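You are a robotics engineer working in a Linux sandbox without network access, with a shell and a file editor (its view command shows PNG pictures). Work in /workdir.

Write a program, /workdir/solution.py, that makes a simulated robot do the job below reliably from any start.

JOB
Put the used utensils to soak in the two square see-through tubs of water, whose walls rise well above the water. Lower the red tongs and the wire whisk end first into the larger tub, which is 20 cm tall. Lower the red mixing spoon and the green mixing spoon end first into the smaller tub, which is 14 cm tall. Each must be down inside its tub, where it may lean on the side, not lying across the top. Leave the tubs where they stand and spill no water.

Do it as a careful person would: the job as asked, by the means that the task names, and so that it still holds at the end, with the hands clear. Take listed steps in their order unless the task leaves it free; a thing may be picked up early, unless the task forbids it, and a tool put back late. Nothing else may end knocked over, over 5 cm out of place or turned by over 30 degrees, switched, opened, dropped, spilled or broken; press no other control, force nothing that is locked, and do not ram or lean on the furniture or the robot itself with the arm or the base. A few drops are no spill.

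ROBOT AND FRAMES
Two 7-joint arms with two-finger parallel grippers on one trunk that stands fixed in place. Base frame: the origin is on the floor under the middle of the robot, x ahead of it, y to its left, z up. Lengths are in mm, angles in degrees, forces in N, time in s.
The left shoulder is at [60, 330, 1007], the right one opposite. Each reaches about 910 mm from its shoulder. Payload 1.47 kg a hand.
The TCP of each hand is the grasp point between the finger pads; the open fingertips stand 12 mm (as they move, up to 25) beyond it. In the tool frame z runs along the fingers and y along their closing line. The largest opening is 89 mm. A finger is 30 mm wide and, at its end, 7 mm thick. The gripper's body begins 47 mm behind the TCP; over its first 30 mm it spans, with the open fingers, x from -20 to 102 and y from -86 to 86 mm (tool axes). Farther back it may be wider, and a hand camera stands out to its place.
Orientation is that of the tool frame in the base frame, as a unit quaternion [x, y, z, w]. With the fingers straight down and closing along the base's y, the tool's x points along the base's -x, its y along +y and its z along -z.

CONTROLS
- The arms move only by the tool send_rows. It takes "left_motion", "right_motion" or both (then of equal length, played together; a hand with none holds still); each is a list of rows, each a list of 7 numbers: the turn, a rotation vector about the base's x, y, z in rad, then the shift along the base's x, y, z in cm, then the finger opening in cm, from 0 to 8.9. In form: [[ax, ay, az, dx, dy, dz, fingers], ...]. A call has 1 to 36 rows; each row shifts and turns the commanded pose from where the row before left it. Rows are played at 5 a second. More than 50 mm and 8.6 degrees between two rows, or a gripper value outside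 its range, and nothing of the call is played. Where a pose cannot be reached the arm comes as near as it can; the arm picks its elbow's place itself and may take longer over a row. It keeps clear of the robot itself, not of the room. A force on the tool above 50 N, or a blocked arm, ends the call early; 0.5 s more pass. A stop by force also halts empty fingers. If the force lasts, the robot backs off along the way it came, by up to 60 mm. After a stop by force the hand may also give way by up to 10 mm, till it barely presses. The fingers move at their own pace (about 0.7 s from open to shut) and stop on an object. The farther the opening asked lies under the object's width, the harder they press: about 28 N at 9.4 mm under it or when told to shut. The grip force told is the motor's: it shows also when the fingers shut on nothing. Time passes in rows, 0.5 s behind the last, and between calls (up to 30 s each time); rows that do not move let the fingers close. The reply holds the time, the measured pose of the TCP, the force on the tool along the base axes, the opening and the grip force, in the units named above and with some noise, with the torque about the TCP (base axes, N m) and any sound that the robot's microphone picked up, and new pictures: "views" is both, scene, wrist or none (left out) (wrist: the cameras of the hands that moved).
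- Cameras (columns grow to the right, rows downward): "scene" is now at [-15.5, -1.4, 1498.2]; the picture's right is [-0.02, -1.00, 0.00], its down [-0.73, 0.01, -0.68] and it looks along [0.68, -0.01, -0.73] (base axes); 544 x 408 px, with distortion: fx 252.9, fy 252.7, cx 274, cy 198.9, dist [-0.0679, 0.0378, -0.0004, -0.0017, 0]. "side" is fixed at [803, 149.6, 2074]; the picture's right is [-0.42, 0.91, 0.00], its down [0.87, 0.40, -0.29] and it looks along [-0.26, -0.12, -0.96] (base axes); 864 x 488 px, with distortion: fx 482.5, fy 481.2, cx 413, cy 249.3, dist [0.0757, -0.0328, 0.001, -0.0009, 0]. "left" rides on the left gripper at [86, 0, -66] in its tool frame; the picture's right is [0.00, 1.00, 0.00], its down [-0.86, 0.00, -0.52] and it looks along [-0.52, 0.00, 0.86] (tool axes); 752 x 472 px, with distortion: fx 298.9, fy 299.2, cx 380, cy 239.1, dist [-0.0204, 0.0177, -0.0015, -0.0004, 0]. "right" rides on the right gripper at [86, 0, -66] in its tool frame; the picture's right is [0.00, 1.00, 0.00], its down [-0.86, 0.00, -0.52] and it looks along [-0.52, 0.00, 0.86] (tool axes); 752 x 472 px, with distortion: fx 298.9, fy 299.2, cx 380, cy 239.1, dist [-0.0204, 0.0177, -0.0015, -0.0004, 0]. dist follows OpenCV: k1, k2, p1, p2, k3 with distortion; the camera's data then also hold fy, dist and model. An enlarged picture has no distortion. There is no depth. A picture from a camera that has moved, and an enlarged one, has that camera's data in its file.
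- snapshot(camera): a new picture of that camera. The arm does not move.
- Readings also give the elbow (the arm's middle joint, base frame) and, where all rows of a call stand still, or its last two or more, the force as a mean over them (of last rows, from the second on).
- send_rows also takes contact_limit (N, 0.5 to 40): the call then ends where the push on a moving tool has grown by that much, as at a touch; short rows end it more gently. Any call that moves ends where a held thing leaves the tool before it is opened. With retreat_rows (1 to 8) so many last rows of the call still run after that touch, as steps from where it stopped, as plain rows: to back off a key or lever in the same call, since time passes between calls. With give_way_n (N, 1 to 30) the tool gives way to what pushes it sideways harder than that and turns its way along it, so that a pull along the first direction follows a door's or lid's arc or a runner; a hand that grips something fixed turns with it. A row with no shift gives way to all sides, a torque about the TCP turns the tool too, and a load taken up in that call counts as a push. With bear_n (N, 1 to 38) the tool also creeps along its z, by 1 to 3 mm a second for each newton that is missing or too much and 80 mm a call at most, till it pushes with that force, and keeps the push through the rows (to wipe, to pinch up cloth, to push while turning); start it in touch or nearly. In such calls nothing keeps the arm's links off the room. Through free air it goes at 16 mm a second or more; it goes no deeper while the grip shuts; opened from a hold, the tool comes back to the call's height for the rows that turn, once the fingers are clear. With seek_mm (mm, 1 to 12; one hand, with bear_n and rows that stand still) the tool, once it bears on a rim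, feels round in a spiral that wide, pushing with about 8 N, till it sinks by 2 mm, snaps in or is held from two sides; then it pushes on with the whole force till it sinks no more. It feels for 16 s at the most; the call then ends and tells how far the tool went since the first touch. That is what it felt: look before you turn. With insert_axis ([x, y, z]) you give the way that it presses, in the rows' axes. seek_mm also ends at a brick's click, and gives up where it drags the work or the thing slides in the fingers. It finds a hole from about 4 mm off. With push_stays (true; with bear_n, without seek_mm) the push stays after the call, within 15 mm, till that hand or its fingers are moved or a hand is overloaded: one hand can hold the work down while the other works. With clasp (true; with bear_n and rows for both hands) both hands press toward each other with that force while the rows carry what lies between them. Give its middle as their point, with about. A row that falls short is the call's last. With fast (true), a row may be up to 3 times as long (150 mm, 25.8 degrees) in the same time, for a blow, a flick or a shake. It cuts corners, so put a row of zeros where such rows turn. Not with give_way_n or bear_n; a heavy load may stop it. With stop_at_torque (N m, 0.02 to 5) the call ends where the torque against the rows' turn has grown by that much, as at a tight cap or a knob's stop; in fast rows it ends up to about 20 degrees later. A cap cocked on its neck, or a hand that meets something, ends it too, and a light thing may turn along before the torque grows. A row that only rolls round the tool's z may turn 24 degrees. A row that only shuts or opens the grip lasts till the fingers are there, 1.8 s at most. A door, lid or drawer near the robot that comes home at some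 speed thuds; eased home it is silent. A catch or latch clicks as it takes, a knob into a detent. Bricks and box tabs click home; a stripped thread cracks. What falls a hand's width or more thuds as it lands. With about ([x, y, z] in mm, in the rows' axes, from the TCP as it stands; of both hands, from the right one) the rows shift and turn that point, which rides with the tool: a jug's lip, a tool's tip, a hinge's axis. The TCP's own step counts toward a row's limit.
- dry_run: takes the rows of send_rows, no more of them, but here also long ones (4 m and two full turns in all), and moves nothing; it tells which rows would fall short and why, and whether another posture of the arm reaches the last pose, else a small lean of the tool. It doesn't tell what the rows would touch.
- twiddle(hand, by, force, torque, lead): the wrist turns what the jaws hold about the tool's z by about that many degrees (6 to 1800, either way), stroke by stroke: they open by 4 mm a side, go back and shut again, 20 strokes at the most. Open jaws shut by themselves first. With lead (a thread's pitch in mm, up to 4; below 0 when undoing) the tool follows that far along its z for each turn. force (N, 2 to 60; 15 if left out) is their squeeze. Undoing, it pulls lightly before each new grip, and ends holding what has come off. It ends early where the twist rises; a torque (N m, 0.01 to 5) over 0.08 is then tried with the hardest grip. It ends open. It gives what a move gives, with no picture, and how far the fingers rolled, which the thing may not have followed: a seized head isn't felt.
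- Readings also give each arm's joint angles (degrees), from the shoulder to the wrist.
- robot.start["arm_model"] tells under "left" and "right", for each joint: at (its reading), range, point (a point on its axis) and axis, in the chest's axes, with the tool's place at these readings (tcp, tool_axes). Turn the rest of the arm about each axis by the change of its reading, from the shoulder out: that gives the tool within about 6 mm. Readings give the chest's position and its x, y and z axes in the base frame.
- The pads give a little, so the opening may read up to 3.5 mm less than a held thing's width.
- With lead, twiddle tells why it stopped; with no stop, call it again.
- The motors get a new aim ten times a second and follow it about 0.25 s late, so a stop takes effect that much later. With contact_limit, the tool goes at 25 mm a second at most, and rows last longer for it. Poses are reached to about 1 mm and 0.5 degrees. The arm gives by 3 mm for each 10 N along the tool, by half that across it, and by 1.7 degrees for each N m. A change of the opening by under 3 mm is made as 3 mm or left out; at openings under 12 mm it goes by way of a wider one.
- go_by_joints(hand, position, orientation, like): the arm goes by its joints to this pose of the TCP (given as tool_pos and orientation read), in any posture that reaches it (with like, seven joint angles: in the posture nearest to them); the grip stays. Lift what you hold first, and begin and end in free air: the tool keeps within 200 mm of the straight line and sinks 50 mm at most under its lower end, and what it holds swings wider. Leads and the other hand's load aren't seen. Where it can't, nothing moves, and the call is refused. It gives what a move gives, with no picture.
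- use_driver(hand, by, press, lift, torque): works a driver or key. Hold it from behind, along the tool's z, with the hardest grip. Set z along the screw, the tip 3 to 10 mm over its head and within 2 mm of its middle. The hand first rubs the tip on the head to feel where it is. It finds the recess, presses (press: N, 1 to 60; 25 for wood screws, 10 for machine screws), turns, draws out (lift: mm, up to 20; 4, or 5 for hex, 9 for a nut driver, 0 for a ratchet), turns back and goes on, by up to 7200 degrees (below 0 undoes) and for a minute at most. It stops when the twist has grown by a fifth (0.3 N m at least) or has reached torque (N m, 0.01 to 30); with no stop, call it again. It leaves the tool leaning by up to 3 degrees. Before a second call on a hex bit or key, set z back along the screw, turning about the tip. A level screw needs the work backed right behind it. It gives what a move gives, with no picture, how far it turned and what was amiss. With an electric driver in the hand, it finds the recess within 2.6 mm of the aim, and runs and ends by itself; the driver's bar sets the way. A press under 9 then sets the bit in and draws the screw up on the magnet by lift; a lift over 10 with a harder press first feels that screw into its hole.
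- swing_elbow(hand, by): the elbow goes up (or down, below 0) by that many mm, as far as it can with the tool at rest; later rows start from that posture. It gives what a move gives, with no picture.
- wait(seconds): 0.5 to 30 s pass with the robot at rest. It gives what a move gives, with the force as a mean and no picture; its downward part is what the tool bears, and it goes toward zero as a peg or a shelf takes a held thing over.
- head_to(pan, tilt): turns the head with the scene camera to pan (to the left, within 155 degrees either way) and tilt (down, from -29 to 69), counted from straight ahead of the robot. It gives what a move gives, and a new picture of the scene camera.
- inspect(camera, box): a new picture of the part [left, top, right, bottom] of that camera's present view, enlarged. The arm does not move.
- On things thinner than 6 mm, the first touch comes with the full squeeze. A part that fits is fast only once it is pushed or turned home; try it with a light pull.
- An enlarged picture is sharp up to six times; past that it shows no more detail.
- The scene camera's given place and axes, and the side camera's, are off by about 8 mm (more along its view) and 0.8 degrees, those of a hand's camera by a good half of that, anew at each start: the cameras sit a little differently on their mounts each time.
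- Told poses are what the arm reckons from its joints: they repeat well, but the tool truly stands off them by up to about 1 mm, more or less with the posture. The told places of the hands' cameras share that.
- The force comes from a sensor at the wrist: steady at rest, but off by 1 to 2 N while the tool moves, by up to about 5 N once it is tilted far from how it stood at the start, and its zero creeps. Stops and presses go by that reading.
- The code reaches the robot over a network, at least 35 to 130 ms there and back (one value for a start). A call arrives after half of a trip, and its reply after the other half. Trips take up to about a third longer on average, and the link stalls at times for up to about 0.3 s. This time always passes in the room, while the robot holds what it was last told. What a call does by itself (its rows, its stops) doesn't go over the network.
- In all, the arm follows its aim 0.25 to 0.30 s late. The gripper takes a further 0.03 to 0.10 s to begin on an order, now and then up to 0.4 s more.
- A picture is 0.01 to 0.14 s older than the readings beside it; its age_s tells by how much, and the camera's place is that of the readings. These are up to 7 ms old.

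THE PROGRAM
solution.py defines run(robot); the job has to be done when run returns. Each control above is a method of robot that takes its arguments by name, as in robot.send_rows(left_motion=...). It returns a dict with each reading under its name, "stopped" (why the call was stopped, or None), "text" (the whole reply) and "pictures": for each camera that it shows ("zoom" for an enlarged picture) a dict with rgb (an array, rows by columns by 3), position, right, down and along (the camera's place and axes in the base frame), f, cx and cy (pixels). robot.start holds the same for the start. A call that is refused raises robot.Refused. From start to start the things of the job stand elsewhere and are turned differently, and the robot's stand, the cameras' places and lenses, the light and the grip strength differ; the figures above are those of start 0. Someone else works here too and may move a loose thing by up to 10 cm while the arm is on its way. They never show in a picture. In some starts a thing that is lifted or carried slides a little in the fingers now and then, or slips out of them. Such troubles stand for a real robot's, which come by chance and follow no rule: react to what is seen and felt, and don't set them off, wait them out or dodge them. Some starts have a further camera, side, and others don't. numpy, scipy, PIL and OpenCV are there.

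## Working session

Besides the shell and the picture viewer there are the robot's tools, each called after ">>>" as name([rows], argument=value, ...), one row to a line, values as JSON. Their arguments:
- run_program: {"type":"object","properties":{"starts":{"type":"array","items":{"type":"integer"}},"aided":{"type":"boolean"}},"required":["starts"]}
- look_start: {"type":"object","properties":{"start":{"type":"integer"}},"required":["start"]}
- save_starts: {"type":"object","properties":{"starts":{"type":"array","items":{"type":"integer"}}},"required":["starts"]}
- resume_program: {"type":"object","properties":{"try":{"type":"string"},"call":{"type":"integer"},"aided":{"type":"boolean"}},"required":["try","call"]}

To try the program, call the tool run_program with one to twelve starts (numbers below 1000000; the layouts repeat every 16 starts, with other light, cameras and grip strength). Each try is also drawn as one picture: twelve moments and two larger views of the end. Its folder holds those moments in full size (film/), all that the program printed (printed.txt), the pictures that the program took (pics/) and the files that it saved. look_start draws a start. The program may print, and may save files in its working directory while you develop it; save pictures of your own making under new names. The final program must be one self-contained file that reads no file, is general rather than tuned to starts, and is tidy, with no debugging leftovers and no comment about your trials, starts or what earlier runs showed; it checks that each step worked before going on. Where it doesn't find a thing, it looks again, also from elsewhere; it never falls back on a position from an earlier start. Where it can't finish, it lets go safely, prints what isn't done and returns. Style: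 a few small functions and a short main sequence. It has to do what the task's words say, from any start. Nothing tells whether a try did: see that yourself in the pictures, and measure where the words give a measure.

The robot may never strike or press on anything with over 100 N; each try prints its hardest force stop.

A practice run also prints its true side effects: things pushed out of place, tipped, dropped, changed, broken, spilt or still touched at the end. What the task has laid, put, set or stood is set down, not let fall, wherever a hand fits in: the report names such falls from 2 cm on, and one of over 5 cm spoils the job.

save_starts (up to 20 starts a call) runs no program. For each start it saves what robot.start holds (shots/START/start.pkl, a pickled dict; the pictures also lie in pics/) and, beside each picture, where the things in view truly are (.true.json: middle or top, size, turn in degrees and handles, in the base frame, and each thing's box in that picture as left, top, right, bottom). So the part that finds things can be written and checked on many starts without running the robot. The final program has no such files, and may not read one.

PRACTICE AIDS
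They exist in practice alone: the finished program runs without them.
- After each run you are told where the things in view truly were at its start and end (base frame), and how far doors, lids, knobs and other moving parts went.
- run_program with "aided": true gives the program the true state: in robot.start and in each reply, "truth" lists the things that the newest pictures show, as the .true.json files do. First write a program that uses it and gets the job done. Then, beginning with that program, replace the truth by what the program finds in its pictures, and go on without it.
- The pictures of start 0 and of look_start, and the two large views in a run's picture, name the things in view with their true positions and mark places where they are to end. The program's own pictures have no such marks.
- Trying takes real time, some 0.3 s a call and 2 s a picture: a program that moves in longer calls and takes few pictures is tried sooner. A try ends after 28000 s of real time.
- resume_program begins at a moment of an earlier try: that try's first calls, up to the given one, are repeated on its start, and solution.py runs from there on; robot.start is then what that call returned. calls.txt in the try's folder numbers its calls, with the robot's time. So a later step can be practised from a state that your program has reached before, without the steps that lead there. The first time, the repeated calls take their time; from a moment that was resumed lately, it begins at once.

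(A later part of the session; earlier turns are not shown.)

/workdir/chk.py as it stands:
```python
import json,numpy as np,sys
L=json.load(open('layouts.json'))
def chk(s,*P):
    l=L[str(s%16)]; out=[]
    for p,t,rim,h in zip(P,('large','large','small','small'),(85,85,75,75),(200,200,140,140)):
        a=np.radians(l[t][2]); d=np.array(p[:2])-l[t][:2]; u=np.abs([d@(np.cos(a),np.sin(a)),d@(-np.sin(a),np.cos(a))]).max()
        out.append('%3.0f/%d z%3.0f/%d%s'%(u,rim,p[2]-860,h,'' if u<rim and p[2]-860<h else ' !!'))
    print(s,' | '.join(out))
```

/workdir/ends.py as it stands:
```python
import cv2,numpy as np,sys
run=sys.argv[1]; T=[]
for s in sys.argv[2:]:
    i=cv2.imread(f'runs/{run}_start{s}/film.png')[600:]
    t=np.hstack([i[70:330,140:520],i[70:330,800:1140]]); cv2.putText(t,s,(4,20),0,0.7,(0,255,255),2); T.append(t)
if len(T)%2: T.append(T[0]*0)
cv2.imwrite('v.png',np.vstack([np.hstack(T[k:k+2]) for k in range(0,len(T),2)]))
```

View /workdir/v.png

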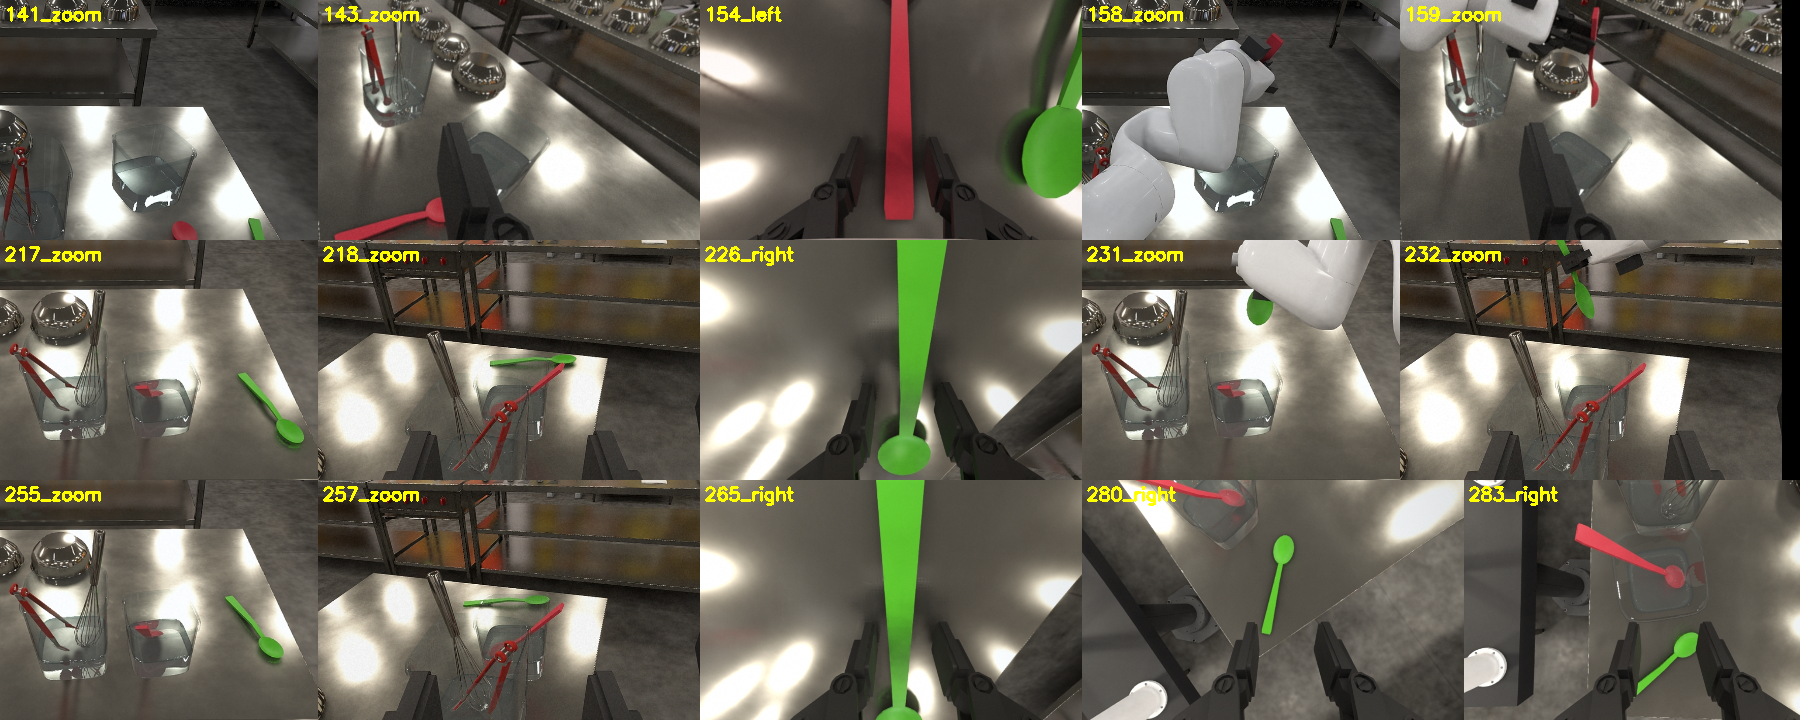

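>>> run_program(starts=[265,266,267,268,269,270,271,272,273,274,275,276])

```text
start 265: the program ran to its end; ended at 418 s after 194 calls; force stops 0; side effects: none; picture: runs/039_start265/film.png
truly, at the start (base frame, mm): tongs middle [595.0, 224.0, 875.0], turned 0.0 degrees; whisk middle [712.0, 333.0, 888.0], turned -10.0 degrees; mixing spoon middle [736.0, -248.0, 869.0], turned 91.0 degrees; mixing spoon middle [592.0, -453.0, 869.0], turned 18.0 degrees; clear tub middle [596.0, 83.0, 960.0], turned 163.0 degrees; clear tub middle [565.0, -156.0, 930.0], turned -98.0 degrees
truly, at the end (base frame, mm): tongs middle [617.0, 18.0, 999.0], turned 66.0 degrees; whisk middle [605.0, 136.0, 1007.0], turned -124.0 degrees; mixing spoon middle [555.0, -183.0, 958.0], turned 99.0 degrees; mixing spoon middle [584.0, -145.0, 952.0], turned -146.0 degrees
All four utensils are soaking.

start 266: the program ran to its end; ended at 513 s after 241 calls; force stops 0; side effects: none; picture: runs/039_start266/film.png
truly, at the start (base frame, mm): tongs middle [652.0, 233.0, 875.0], turned 3.0 degrees; whisk middle [653.0, 533.0, 888.0], turned 36.0 degrees; mixing spoon middle [512.0, -344.0, 869.0], turned 174.0 degrees; mixing spoon middle [533.0, -474.0, 869.0], turned -3.0 degrees; clear tub middle [577.0, -198.0, 930.0], turned 69.0 degrees
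truly, at the end (base frame, mm): tongs middle [427.0, 38.0, 999.0], turned 1.0 degrees; whisk middle [498.0, 127.0, 1000.0], turned -94.0 degrees; mixing spoon middle [595.0, -185.0, 952.0], turned -151.0 degrees; mixing spoon middle [596.0, -228.0, 957.0], turned 117.0 degrees
the handle of the tongs is not where it was
All four utensils are soaking.

start 267: the program ran to its end; ended at 672 s after 326 calls; force stops 0; side effects: none; picture: runs/039_start267/film.png
truly, at the start (base frame, mm): tongs middle [652.0, 264.0, 875.0], turned 5.0 degrees; whisk middle [592.0, 477.0, 888.0], turned 84.0 degrees; mixing spoon middle [514.0, -221.0, 869.0], turned -3.0 degrees; mixing spoon middle [455.0, -361.0, 869.0], turned 160.0 degrees; clear tub middle [511.0, 106.0, 960.0], turned 14.0 degrees; clear tub middle [580.0, -100.0, 930.0], turned -90.0 degrees
truly, at the end (base frame, mm): tongs middle [572.0, 106.0, 1002.0], turned -129.0 degrees; whisk middle [560.0, 62.0, 998.0], turned 160.0 degrees; mixing spoon middle [618.0, -124.0, 959.0], turned 106.0 degrees; mixing spoon middle [577.0, -127.0, 958.0], turned 109.0 degrees
the left hand did not get there: stopped in row 13 (left hand): the held thing left the tool; the commanded pose is now the measured one
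the left hand did not get there: stopped in row 30 (left hand): the held thing left the tool; the commanded pose is now the measured one
All four utensils are soaking.

start 268: the program ran to its end; ended at 467 s after 206 calls; force stops 0; side effects: none; picture: runs/039_start268/film.png
truly, at the start (base frame, mm): tongs middle [645.0, 274.0, 875.0], turned 0.0 degrees; whisk middle [645.0, 400.0, 888.0], turned -156.0 degrees; mixing spoon middle [589.0, -253.0, 869.0], turned -171.0 degrees; mixing spoon middle [690.0, -386.0, 869.0], turned 24.0 degrees
truly, at the end (base frame, mm): tongs middle [718.0, 103.0, 999.0], turned -169.0 degrees; whisk middle [746.0, 150.0, 989.0], turned -29.0 degrees; mixing spoon middle [856.0, -150.0, 958.0], turned 99.0 degrees; mixing spoon middle [830.0, -169.0, 965.0], turned 102.0 degrees
All four utensils are soaking.

start 269: the program ran to its end; ended at 518 s after 234 calls; force stops 0; side effects: none; picture: runs/039_start269/film.png
truly, at the start (base frame, mm): tongs middle [587.0, 309.0, 875.0], turned -172.0 degrees; whisk middle [550.0, 645.0, 888.0], turned -98.0 degrees; mixing spoon middle [532.0, -80.0, 869.0], turned 85.0 degrees; mixing spoon middle [762.0, -303.0, 869.0], turned 177.0 degrees; clear tub middle [704.0, 151.0, 960.0], turned -88.0 degrees
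truly, at the end (base frame, mm): tongs middle [764.0, 141.0, 1004.0], turned -132.0 degrees; whisk middle [660.0, 178.0, 1000.0], turned -55.0 degrees; mixing spoon middle [697.0, -60.0, 957.0], turned 117.0 degrees; mixing spoon middle [673.0, -63.0, 959.0], turned 118.0 degrees
the fingers missed the whisk
All four utensils are soaking.

start 270: the program ran to its end; ended at 441 s after 218 calls; force stops 0; side effects: none; picture: runs/039_start270/film.png
truly, at the start (base frame, mm): tongs middle [535.0, 355.0, 875.0], turned 5.0 degrees; whisk middle [554.0, 607.0, 888.0], turned -68.0 degrees; mixing spoon middle [560.0, -190.0, 869.0], turned 0.0 degrees; mixing spoon middle [674.0, -262.0, 869.0], turned 177.0 degrees; clear tub middle [607.0, 177.0, 960.0], turned 150.0 degrees
truly, at the end (base frame, mm): tongs middle [664.0, 207.0, 999.0], turned -117.0 degrees; whisk middle [545.0, 154.0, 1009.0], turned 44.0 degrees; mixing spoon middle [635.0, -54.0, 957.0], turned 114.0 degrees; mixing spoon middle [614.0, -45.0, 954.0], turned 134.0 degrees
the handle of the tongs is not where it was
All four utensils are soaking.

start 271: the program ran to its end; ended at 384 s after 187 calls; force stops 0; side effects: none; picture: runs/039_start271/film.png
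truly, at the start (base frame, mm): tongs middle [624.0, 263.0, 875.0], turned 12.0 degrees; whisk middle [549.0, 592.0, 888.0], turned 150.0 degrees; mixing spoon middle [624.0, -244.0, 869.0], turned 0.0 degrees; mixing spoon middle [639.0, -388.0, 869.0], turned 28.0 degrees; clear tub middle [630.0, 100.0, 960.0], turned -90.0 degrees
truly, at the end (base frame, mm): tongs middle [600.0, 49.0, 997.0], turned 27.0 degrees; whisk middle [677.0, 147.0, 1009.0], turned -136.0 degrees; mixing spoon middle [775.0, -101.0, 959.0], turned -6.0 degrees; mixing spoon middle [803.0, -61.0, 959.0], turned -106.0 degrees
All four utensils are soaking.

start 272: the program ran to its end; ended at 620 s after 286 calls; force stops 0; side effects: none; picture: runs/039_start272/film.png
truly, at the start (base frame, mm): tongs middle [579.0, 345.0, 875.0], turned -99.0 degrees; whisk middle [818.0, 303.0, 888.0], turned -97.0 degrees; mixing spoon middle [614.0, -317.0, 869.0], turned 6.0 degrees; mixing spoon middle [506.0, -435.0, 868.0], turned 12.0 degrees; clear tub middle [516.0, 52.0, 960.0], turned -9.0 degrees
truly, at the end (base frame, mm): tongs middle [570.0, 56.0, 999.0], turned 169.0 degrees; whisk middle [535.0, -6.0, 1009.0], turned 77.0 degrees; mixing spoon middle [816.0, -178.0, 955.0], turned 74.0 degrees; mixing spoon middle [862.0, -176.0, 956.0], turned 165.0 degrees
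the fingers missed the whisk
All four utensils are soaking.

start 273: the program ran to its end; ended at 1216 s after 517 calls; force stops 0; side effects: none; picture: runs/039_start273/film.png
truly, at the start (base frame, mm): tongs middle [581.0, 179.0, 875.0], turned 109.0 degrees; whisk middle [599.0, 552.0, 888.0], turned -120.0 degrees; mixing spoon middle [671.0, -236.0, 869.0], turned -2.0 degrees; mixing spoon middle [599.0, -388.0, 869.0], turned -23.0 degrees; clear tub middle [535.0, -98.0, 930.0], turned -21.0 degrees
truly, at the end (base frame, mm): tongs middle [720.0, 69.0, 993.0], turned 29.0 degrees; whisk middle [760.0, 39.0, 992.0], turned 22.0 degrees; mixing spoon middle [528.0, -77.0, 951.0], turned -70.0 degrees; mixing spoon middle [571.0, -76.0, 966.0], turned -119.0 degrees
the left hand did not get there: stopped in row 10 (left hand): the held thing left the tool; the commanded pose is now the measured one
the left hand did not get there: stopped in row 14 (left hand): the held thing left the tool; the commanded pose is now the measured one
the left hand did not get there: stopped in row 9 (left hand): the held thing left the tool; the commanded pose is now the measured one
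All four utensils are soaking.

start 274: the program ran to its end; ended at 429 s after 204 calls; force stops 0; side effects: none; picture: runs/039_start274/film.png
truly, at the start (base frame, mm): tongs middle [589.0, 319.0, 875.0], turned -174.0 degrees; whisk middle [654.0, 540.0, 888.0], turned -172.0 degrees; mixing spoon middle [564.0, -190.0, 869.0], turned 174.0 degrees; mixing spoon middle [538.0, -318.0, 869.0], turned -12.0 degrees; clear tub middle [429.0, 148.0, 960.0], turned 179.0 degrees
truly, at the end (base frame, mm): tongs middle [406.0, 93.0, 1002.0], turned 126.0 degrees; whisk middle [440.0, 190.0, 1009.0], turned -91.0 degrees; mixing spoon middle [682.0, 56.0, 958.0], turned 173.0 degrees; mixing spoon middle [662.0, 6.0, 960.0], turned 65.0 degrees
All four utensils are soaking.

start 275: the program ran to its end; ended at 469 s after 222 calls; force stops 0; side effects: none; picture: runs/039_start275/film.png
truly, at the start (base frame, mm): tongs middle [811.0, 197.0, 875.0], turned 1.0 degrees; whisk middle [666.0, 436.0, 888.0], turned -74.0 degrees; mixing spoon middle [610.0, -290.0, 869.0], turned 0.0 degrees; mixing spoon middle [635.0, -425.0, 869.0], turned -150.0 degrees; clear tub middle [538.0, 62.0, 960.0], turned 79.0 degrees
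truly, at the end (base frame, mm): tongs middle [592.0, 50.0, 998.0], turned 171.0 degrees; whisk middle [512.0, 2.0, 1008.0], turned 81.0 degrees; mixing spoon middle [842.0, -208.0, 952.0], turned 15.0 degrees; mixing spoon middle [887.0, -181.0, 955.0], turned -163.0 degrees
All four utensils are soaking.

start 276: the program ran to its end; ended at 517 s after 236 calls; force stops 0; side effects: none; picture: runs/039_start276/film.png
truly, at the start (base frame, mm): tongs middle [610.0, 260.0, 875.0], turned 13.0 degrees; whisk middle [693.0, 517.0, 888.0], turned 13.0 degrees; mixing spoon middle [466.0, -191.0, 869.0], turned -111.0 degrees; mixing spoon middle [707.0, -387.0, 869.0], turned 29.0 degrees; clear tub middle [546.0, 90.0, 960.0], turned -104.0 degrees
truly, at the end (base frame, mm): tongs middle [595.0, 65.0, 1000.0], turned 114.0 degrees; whisk middle [514.0, 150.0, 1000.0], turned -64.0 degrees; mixing spoon middle [691.0, -104.0, 952.0], turned -125.0 degrees; mixing spoon middle [679.0, -148.0, 957.0], turned 126.0 degrees
the handle of the tongs is not where it was
All four utensils are soaking.
```

```bash
cd /workdir && python3 - <<'E'
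import sys; sys.path.insert(0,'/workdir')
from chk import chk
chk(265,(617,18,999),(605,136,1007),(555,-183,958),(584,-145,952))
chk(266,(427,38,999),(498,127,1000),(595,-185,952),(596,-228,957))
chk(267,(572,106,1002),(560,62,998),(618,-124,959),(577,-127,958))
chk(268,(718,103,999),(746,150,989),(856,-150,958),(830,-169,965))
chk(269,(764,141,1004),(660,178,1000),(697,-60,957),(673,-63,959))
chk(270,(664,207,999),(545,154,1009),(635,-54,957),(614,-45,954))
chk(271,(600,49,997),(677,147,1009),(775,-101,959),(803,-61,959))
chk(272,(570,56,999),(535,-6,1009),(816,-178,955),(862,-176,956))
chk(273,(720,69,993),(760,39,992),(528,-77,951),(571,-76,966))
chk(274,(406,93,1002),(440,190,1009),(682,56,958),(662,6,960))
chk(275,(592,50,998),(512,2,1008),(842,-208,952),(887,-181,955))
chk(276,(595,65,1000),(514,150,1000),(691,-104,952),(679,-148,957))
E
python3 ends.py 039 265 266 267 268 269 270 && cp v.png v1.png && python3 ends.py 039 271 272 273 274 275 276 && cp v.png v2.png
for r in 037_start244 038_start240 039_start276; do cmp solution.py runs/$r/solution.py && echo same; done
grep -nE "open\(|truth|pickle|imread|imwrite|start [0-9]|trial|debug|TODO|say\(" solution.py; grep -n "#" solution.py | cut -c1-130
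echo slips; grep -c "held thing left" runs/03[789]_start*/printed.txt | grep -v ':0'
echo pickup; grep -lE "missed|not where it was|did not come down" runs/03[789]_start*/printed.txt | wc -l
cat runs/03[789]_start*/printed.txt | sed -E 's/row [0-9]+//; s/(tongs|whisk|red spoon|green spoon)/X/; s/(left|right) hand/hand/g' | cut -c1-70 | sort | uniq -c
```

```text
265  56/85 z139/200 |  53/85 z147/200 |  28/75 z 98/140 |  17/75 z 92/140
266  56/85 z139/200 |  46/85 z140/200 |  19/75 z 92/140 |  28/75 z 97/140
267  59/85 z142/200 |  55/85 z138/200 |  38/75 z 99/140 |  27/75 z 98/140
268  42/85 z139/200 |  40/85 z129/200 |  27/75 z 98/140 |  35/75 z105/140
269  60/85 z144/200 |  43/85 z140/200 |  27/75 z 97/140 |  23/75 z 99/140
270  54/85 z139/200 |  51/85 z149/200 |  34/75 z 97/140 |  13/75 z 94/140
271  51/85 z137/200 |  47/85 z149/200 |  25/75 z 99/140 |  27/75 z 99/140
272  53/85 z139/200 |  54/85 z149/200 |  25/75 z 95/140 |  29/75 z 96/140
273  47/85 z133/200 |  38/85 z132/200 |  17/75 z 91/140 |  33/75 z106/140
274  55/85 z142/200 |  42/85 z149/200 |  25/75 z 98/140 |  28/75 z100/140
275  55/85 z138/200 |  64/85 z148/200 |  18/75 z 92/140 |  27/75 z 95/140
276  54/85 z140/200 |  50/85 z140/200 |  16/75 z 92/140 |  27/75 z 97/140
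same
same
same
25:# ---------------------------------------------------------------- geometry
109:# ---------------------------------------------------------------- the things
111:# weight is in N; balance is measured from the handle's end, and so is grip: where the hold may begin, and
112:# where it ends for soaking, for sliding, and for sliding at need. roll is the hand's lean to the side.
114:# foot, rim and water are half widths; level is the water's depth.
184:# ---------------------------------------------------------------- seeing
488:# ---------------------------------------------------------------- the robot's shape and the room
642:# ---------------------------------------------------------------- planning
646:GYRATION = 85  # the radius about its balance at which the table's friction acts on a utensil
647:# act is "soak", "slide" or "nudge"; hold is the tool's pose in the utensil's frame; joints is the posture
648:# over it; path is the way of that frame.
975:# ---------------------------------------------------------------- moving
1093:# ---------------------------------------------------------------- finding things
1279:# ---------------------------------------------------------------- handling a utensil
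1409:# ---------------------------------------------------------------- the job
slips
runs/037_start251/printed.txt:2
runs/037_start252/printed.txt:1
runs/037_start255/printed.txt:2
runs/038_start240/printed.txt:3
runs/039_start267/printed.txt:2
runs/039_start273/printed.txt:3
pickup
16
     36 All four utensils are soaking.
      1 go_by_joints was refused: it found no way there; nothing moved
      2 the X is not seen in the hand
      1 the fingers did not come down beside the X
      2 the fingers did not come down on the table beside the X
      4 the fingers missed the X
     13 the hand did not get there: stopped in  (hand): the held thing left th
     10 the handle of the X is not where it was
```

View /workdir/v1.png

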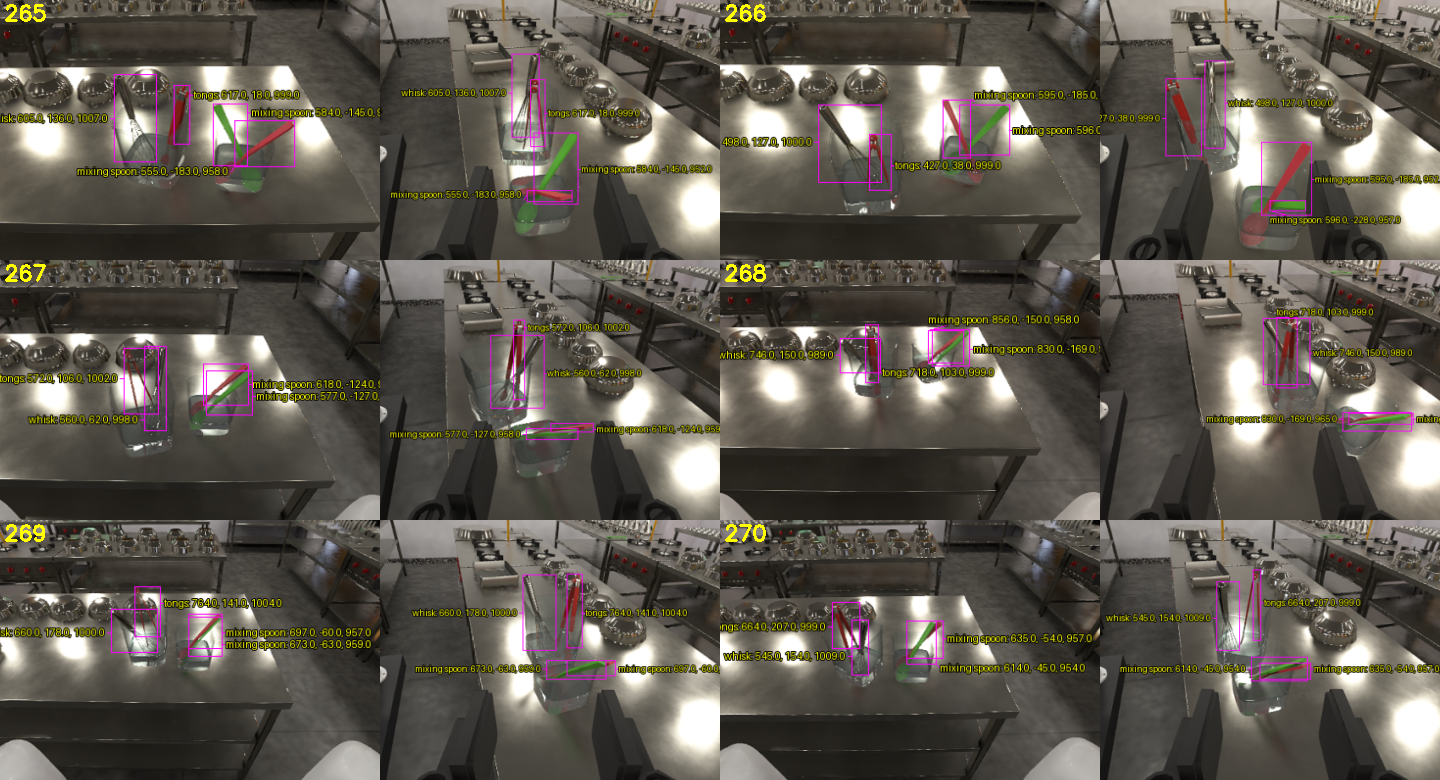

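View /workdir/v2.png

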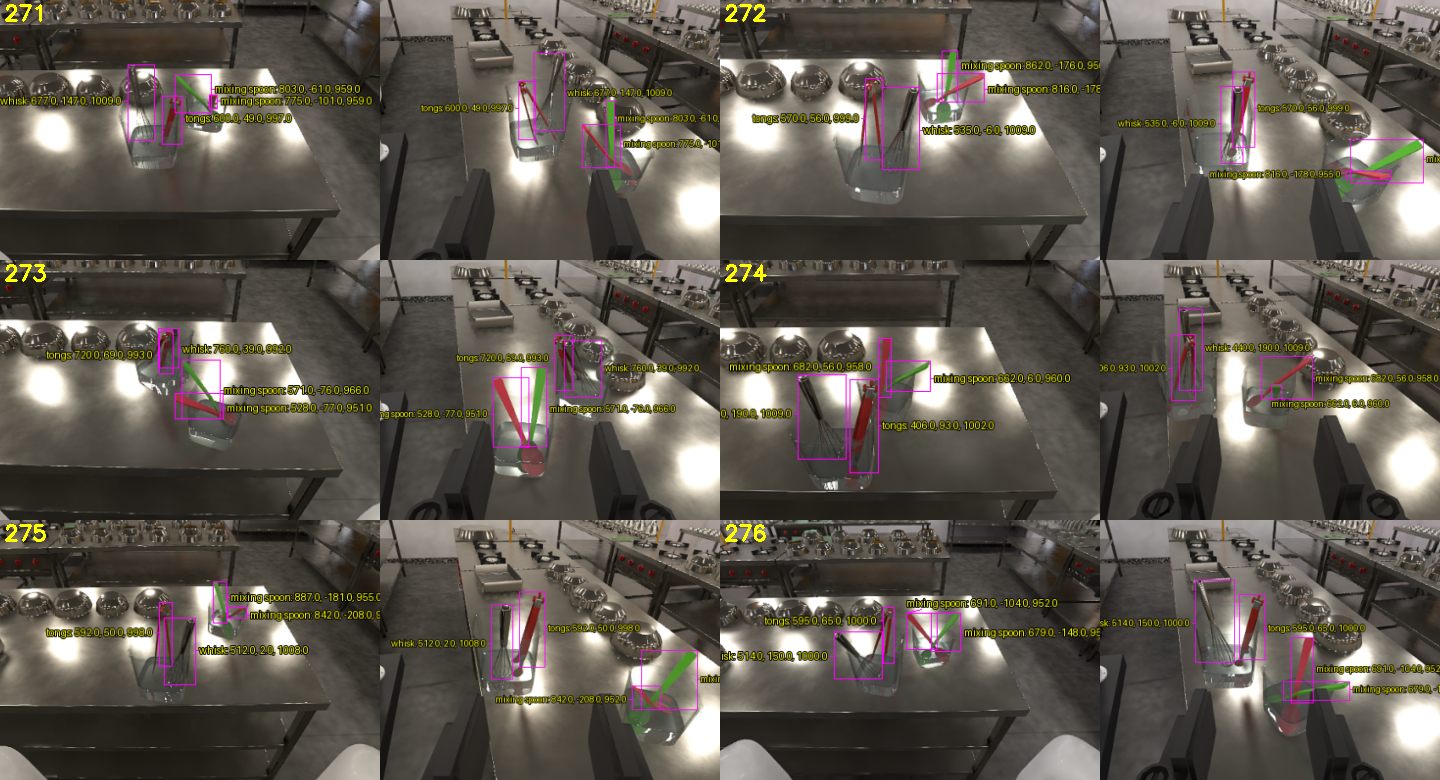

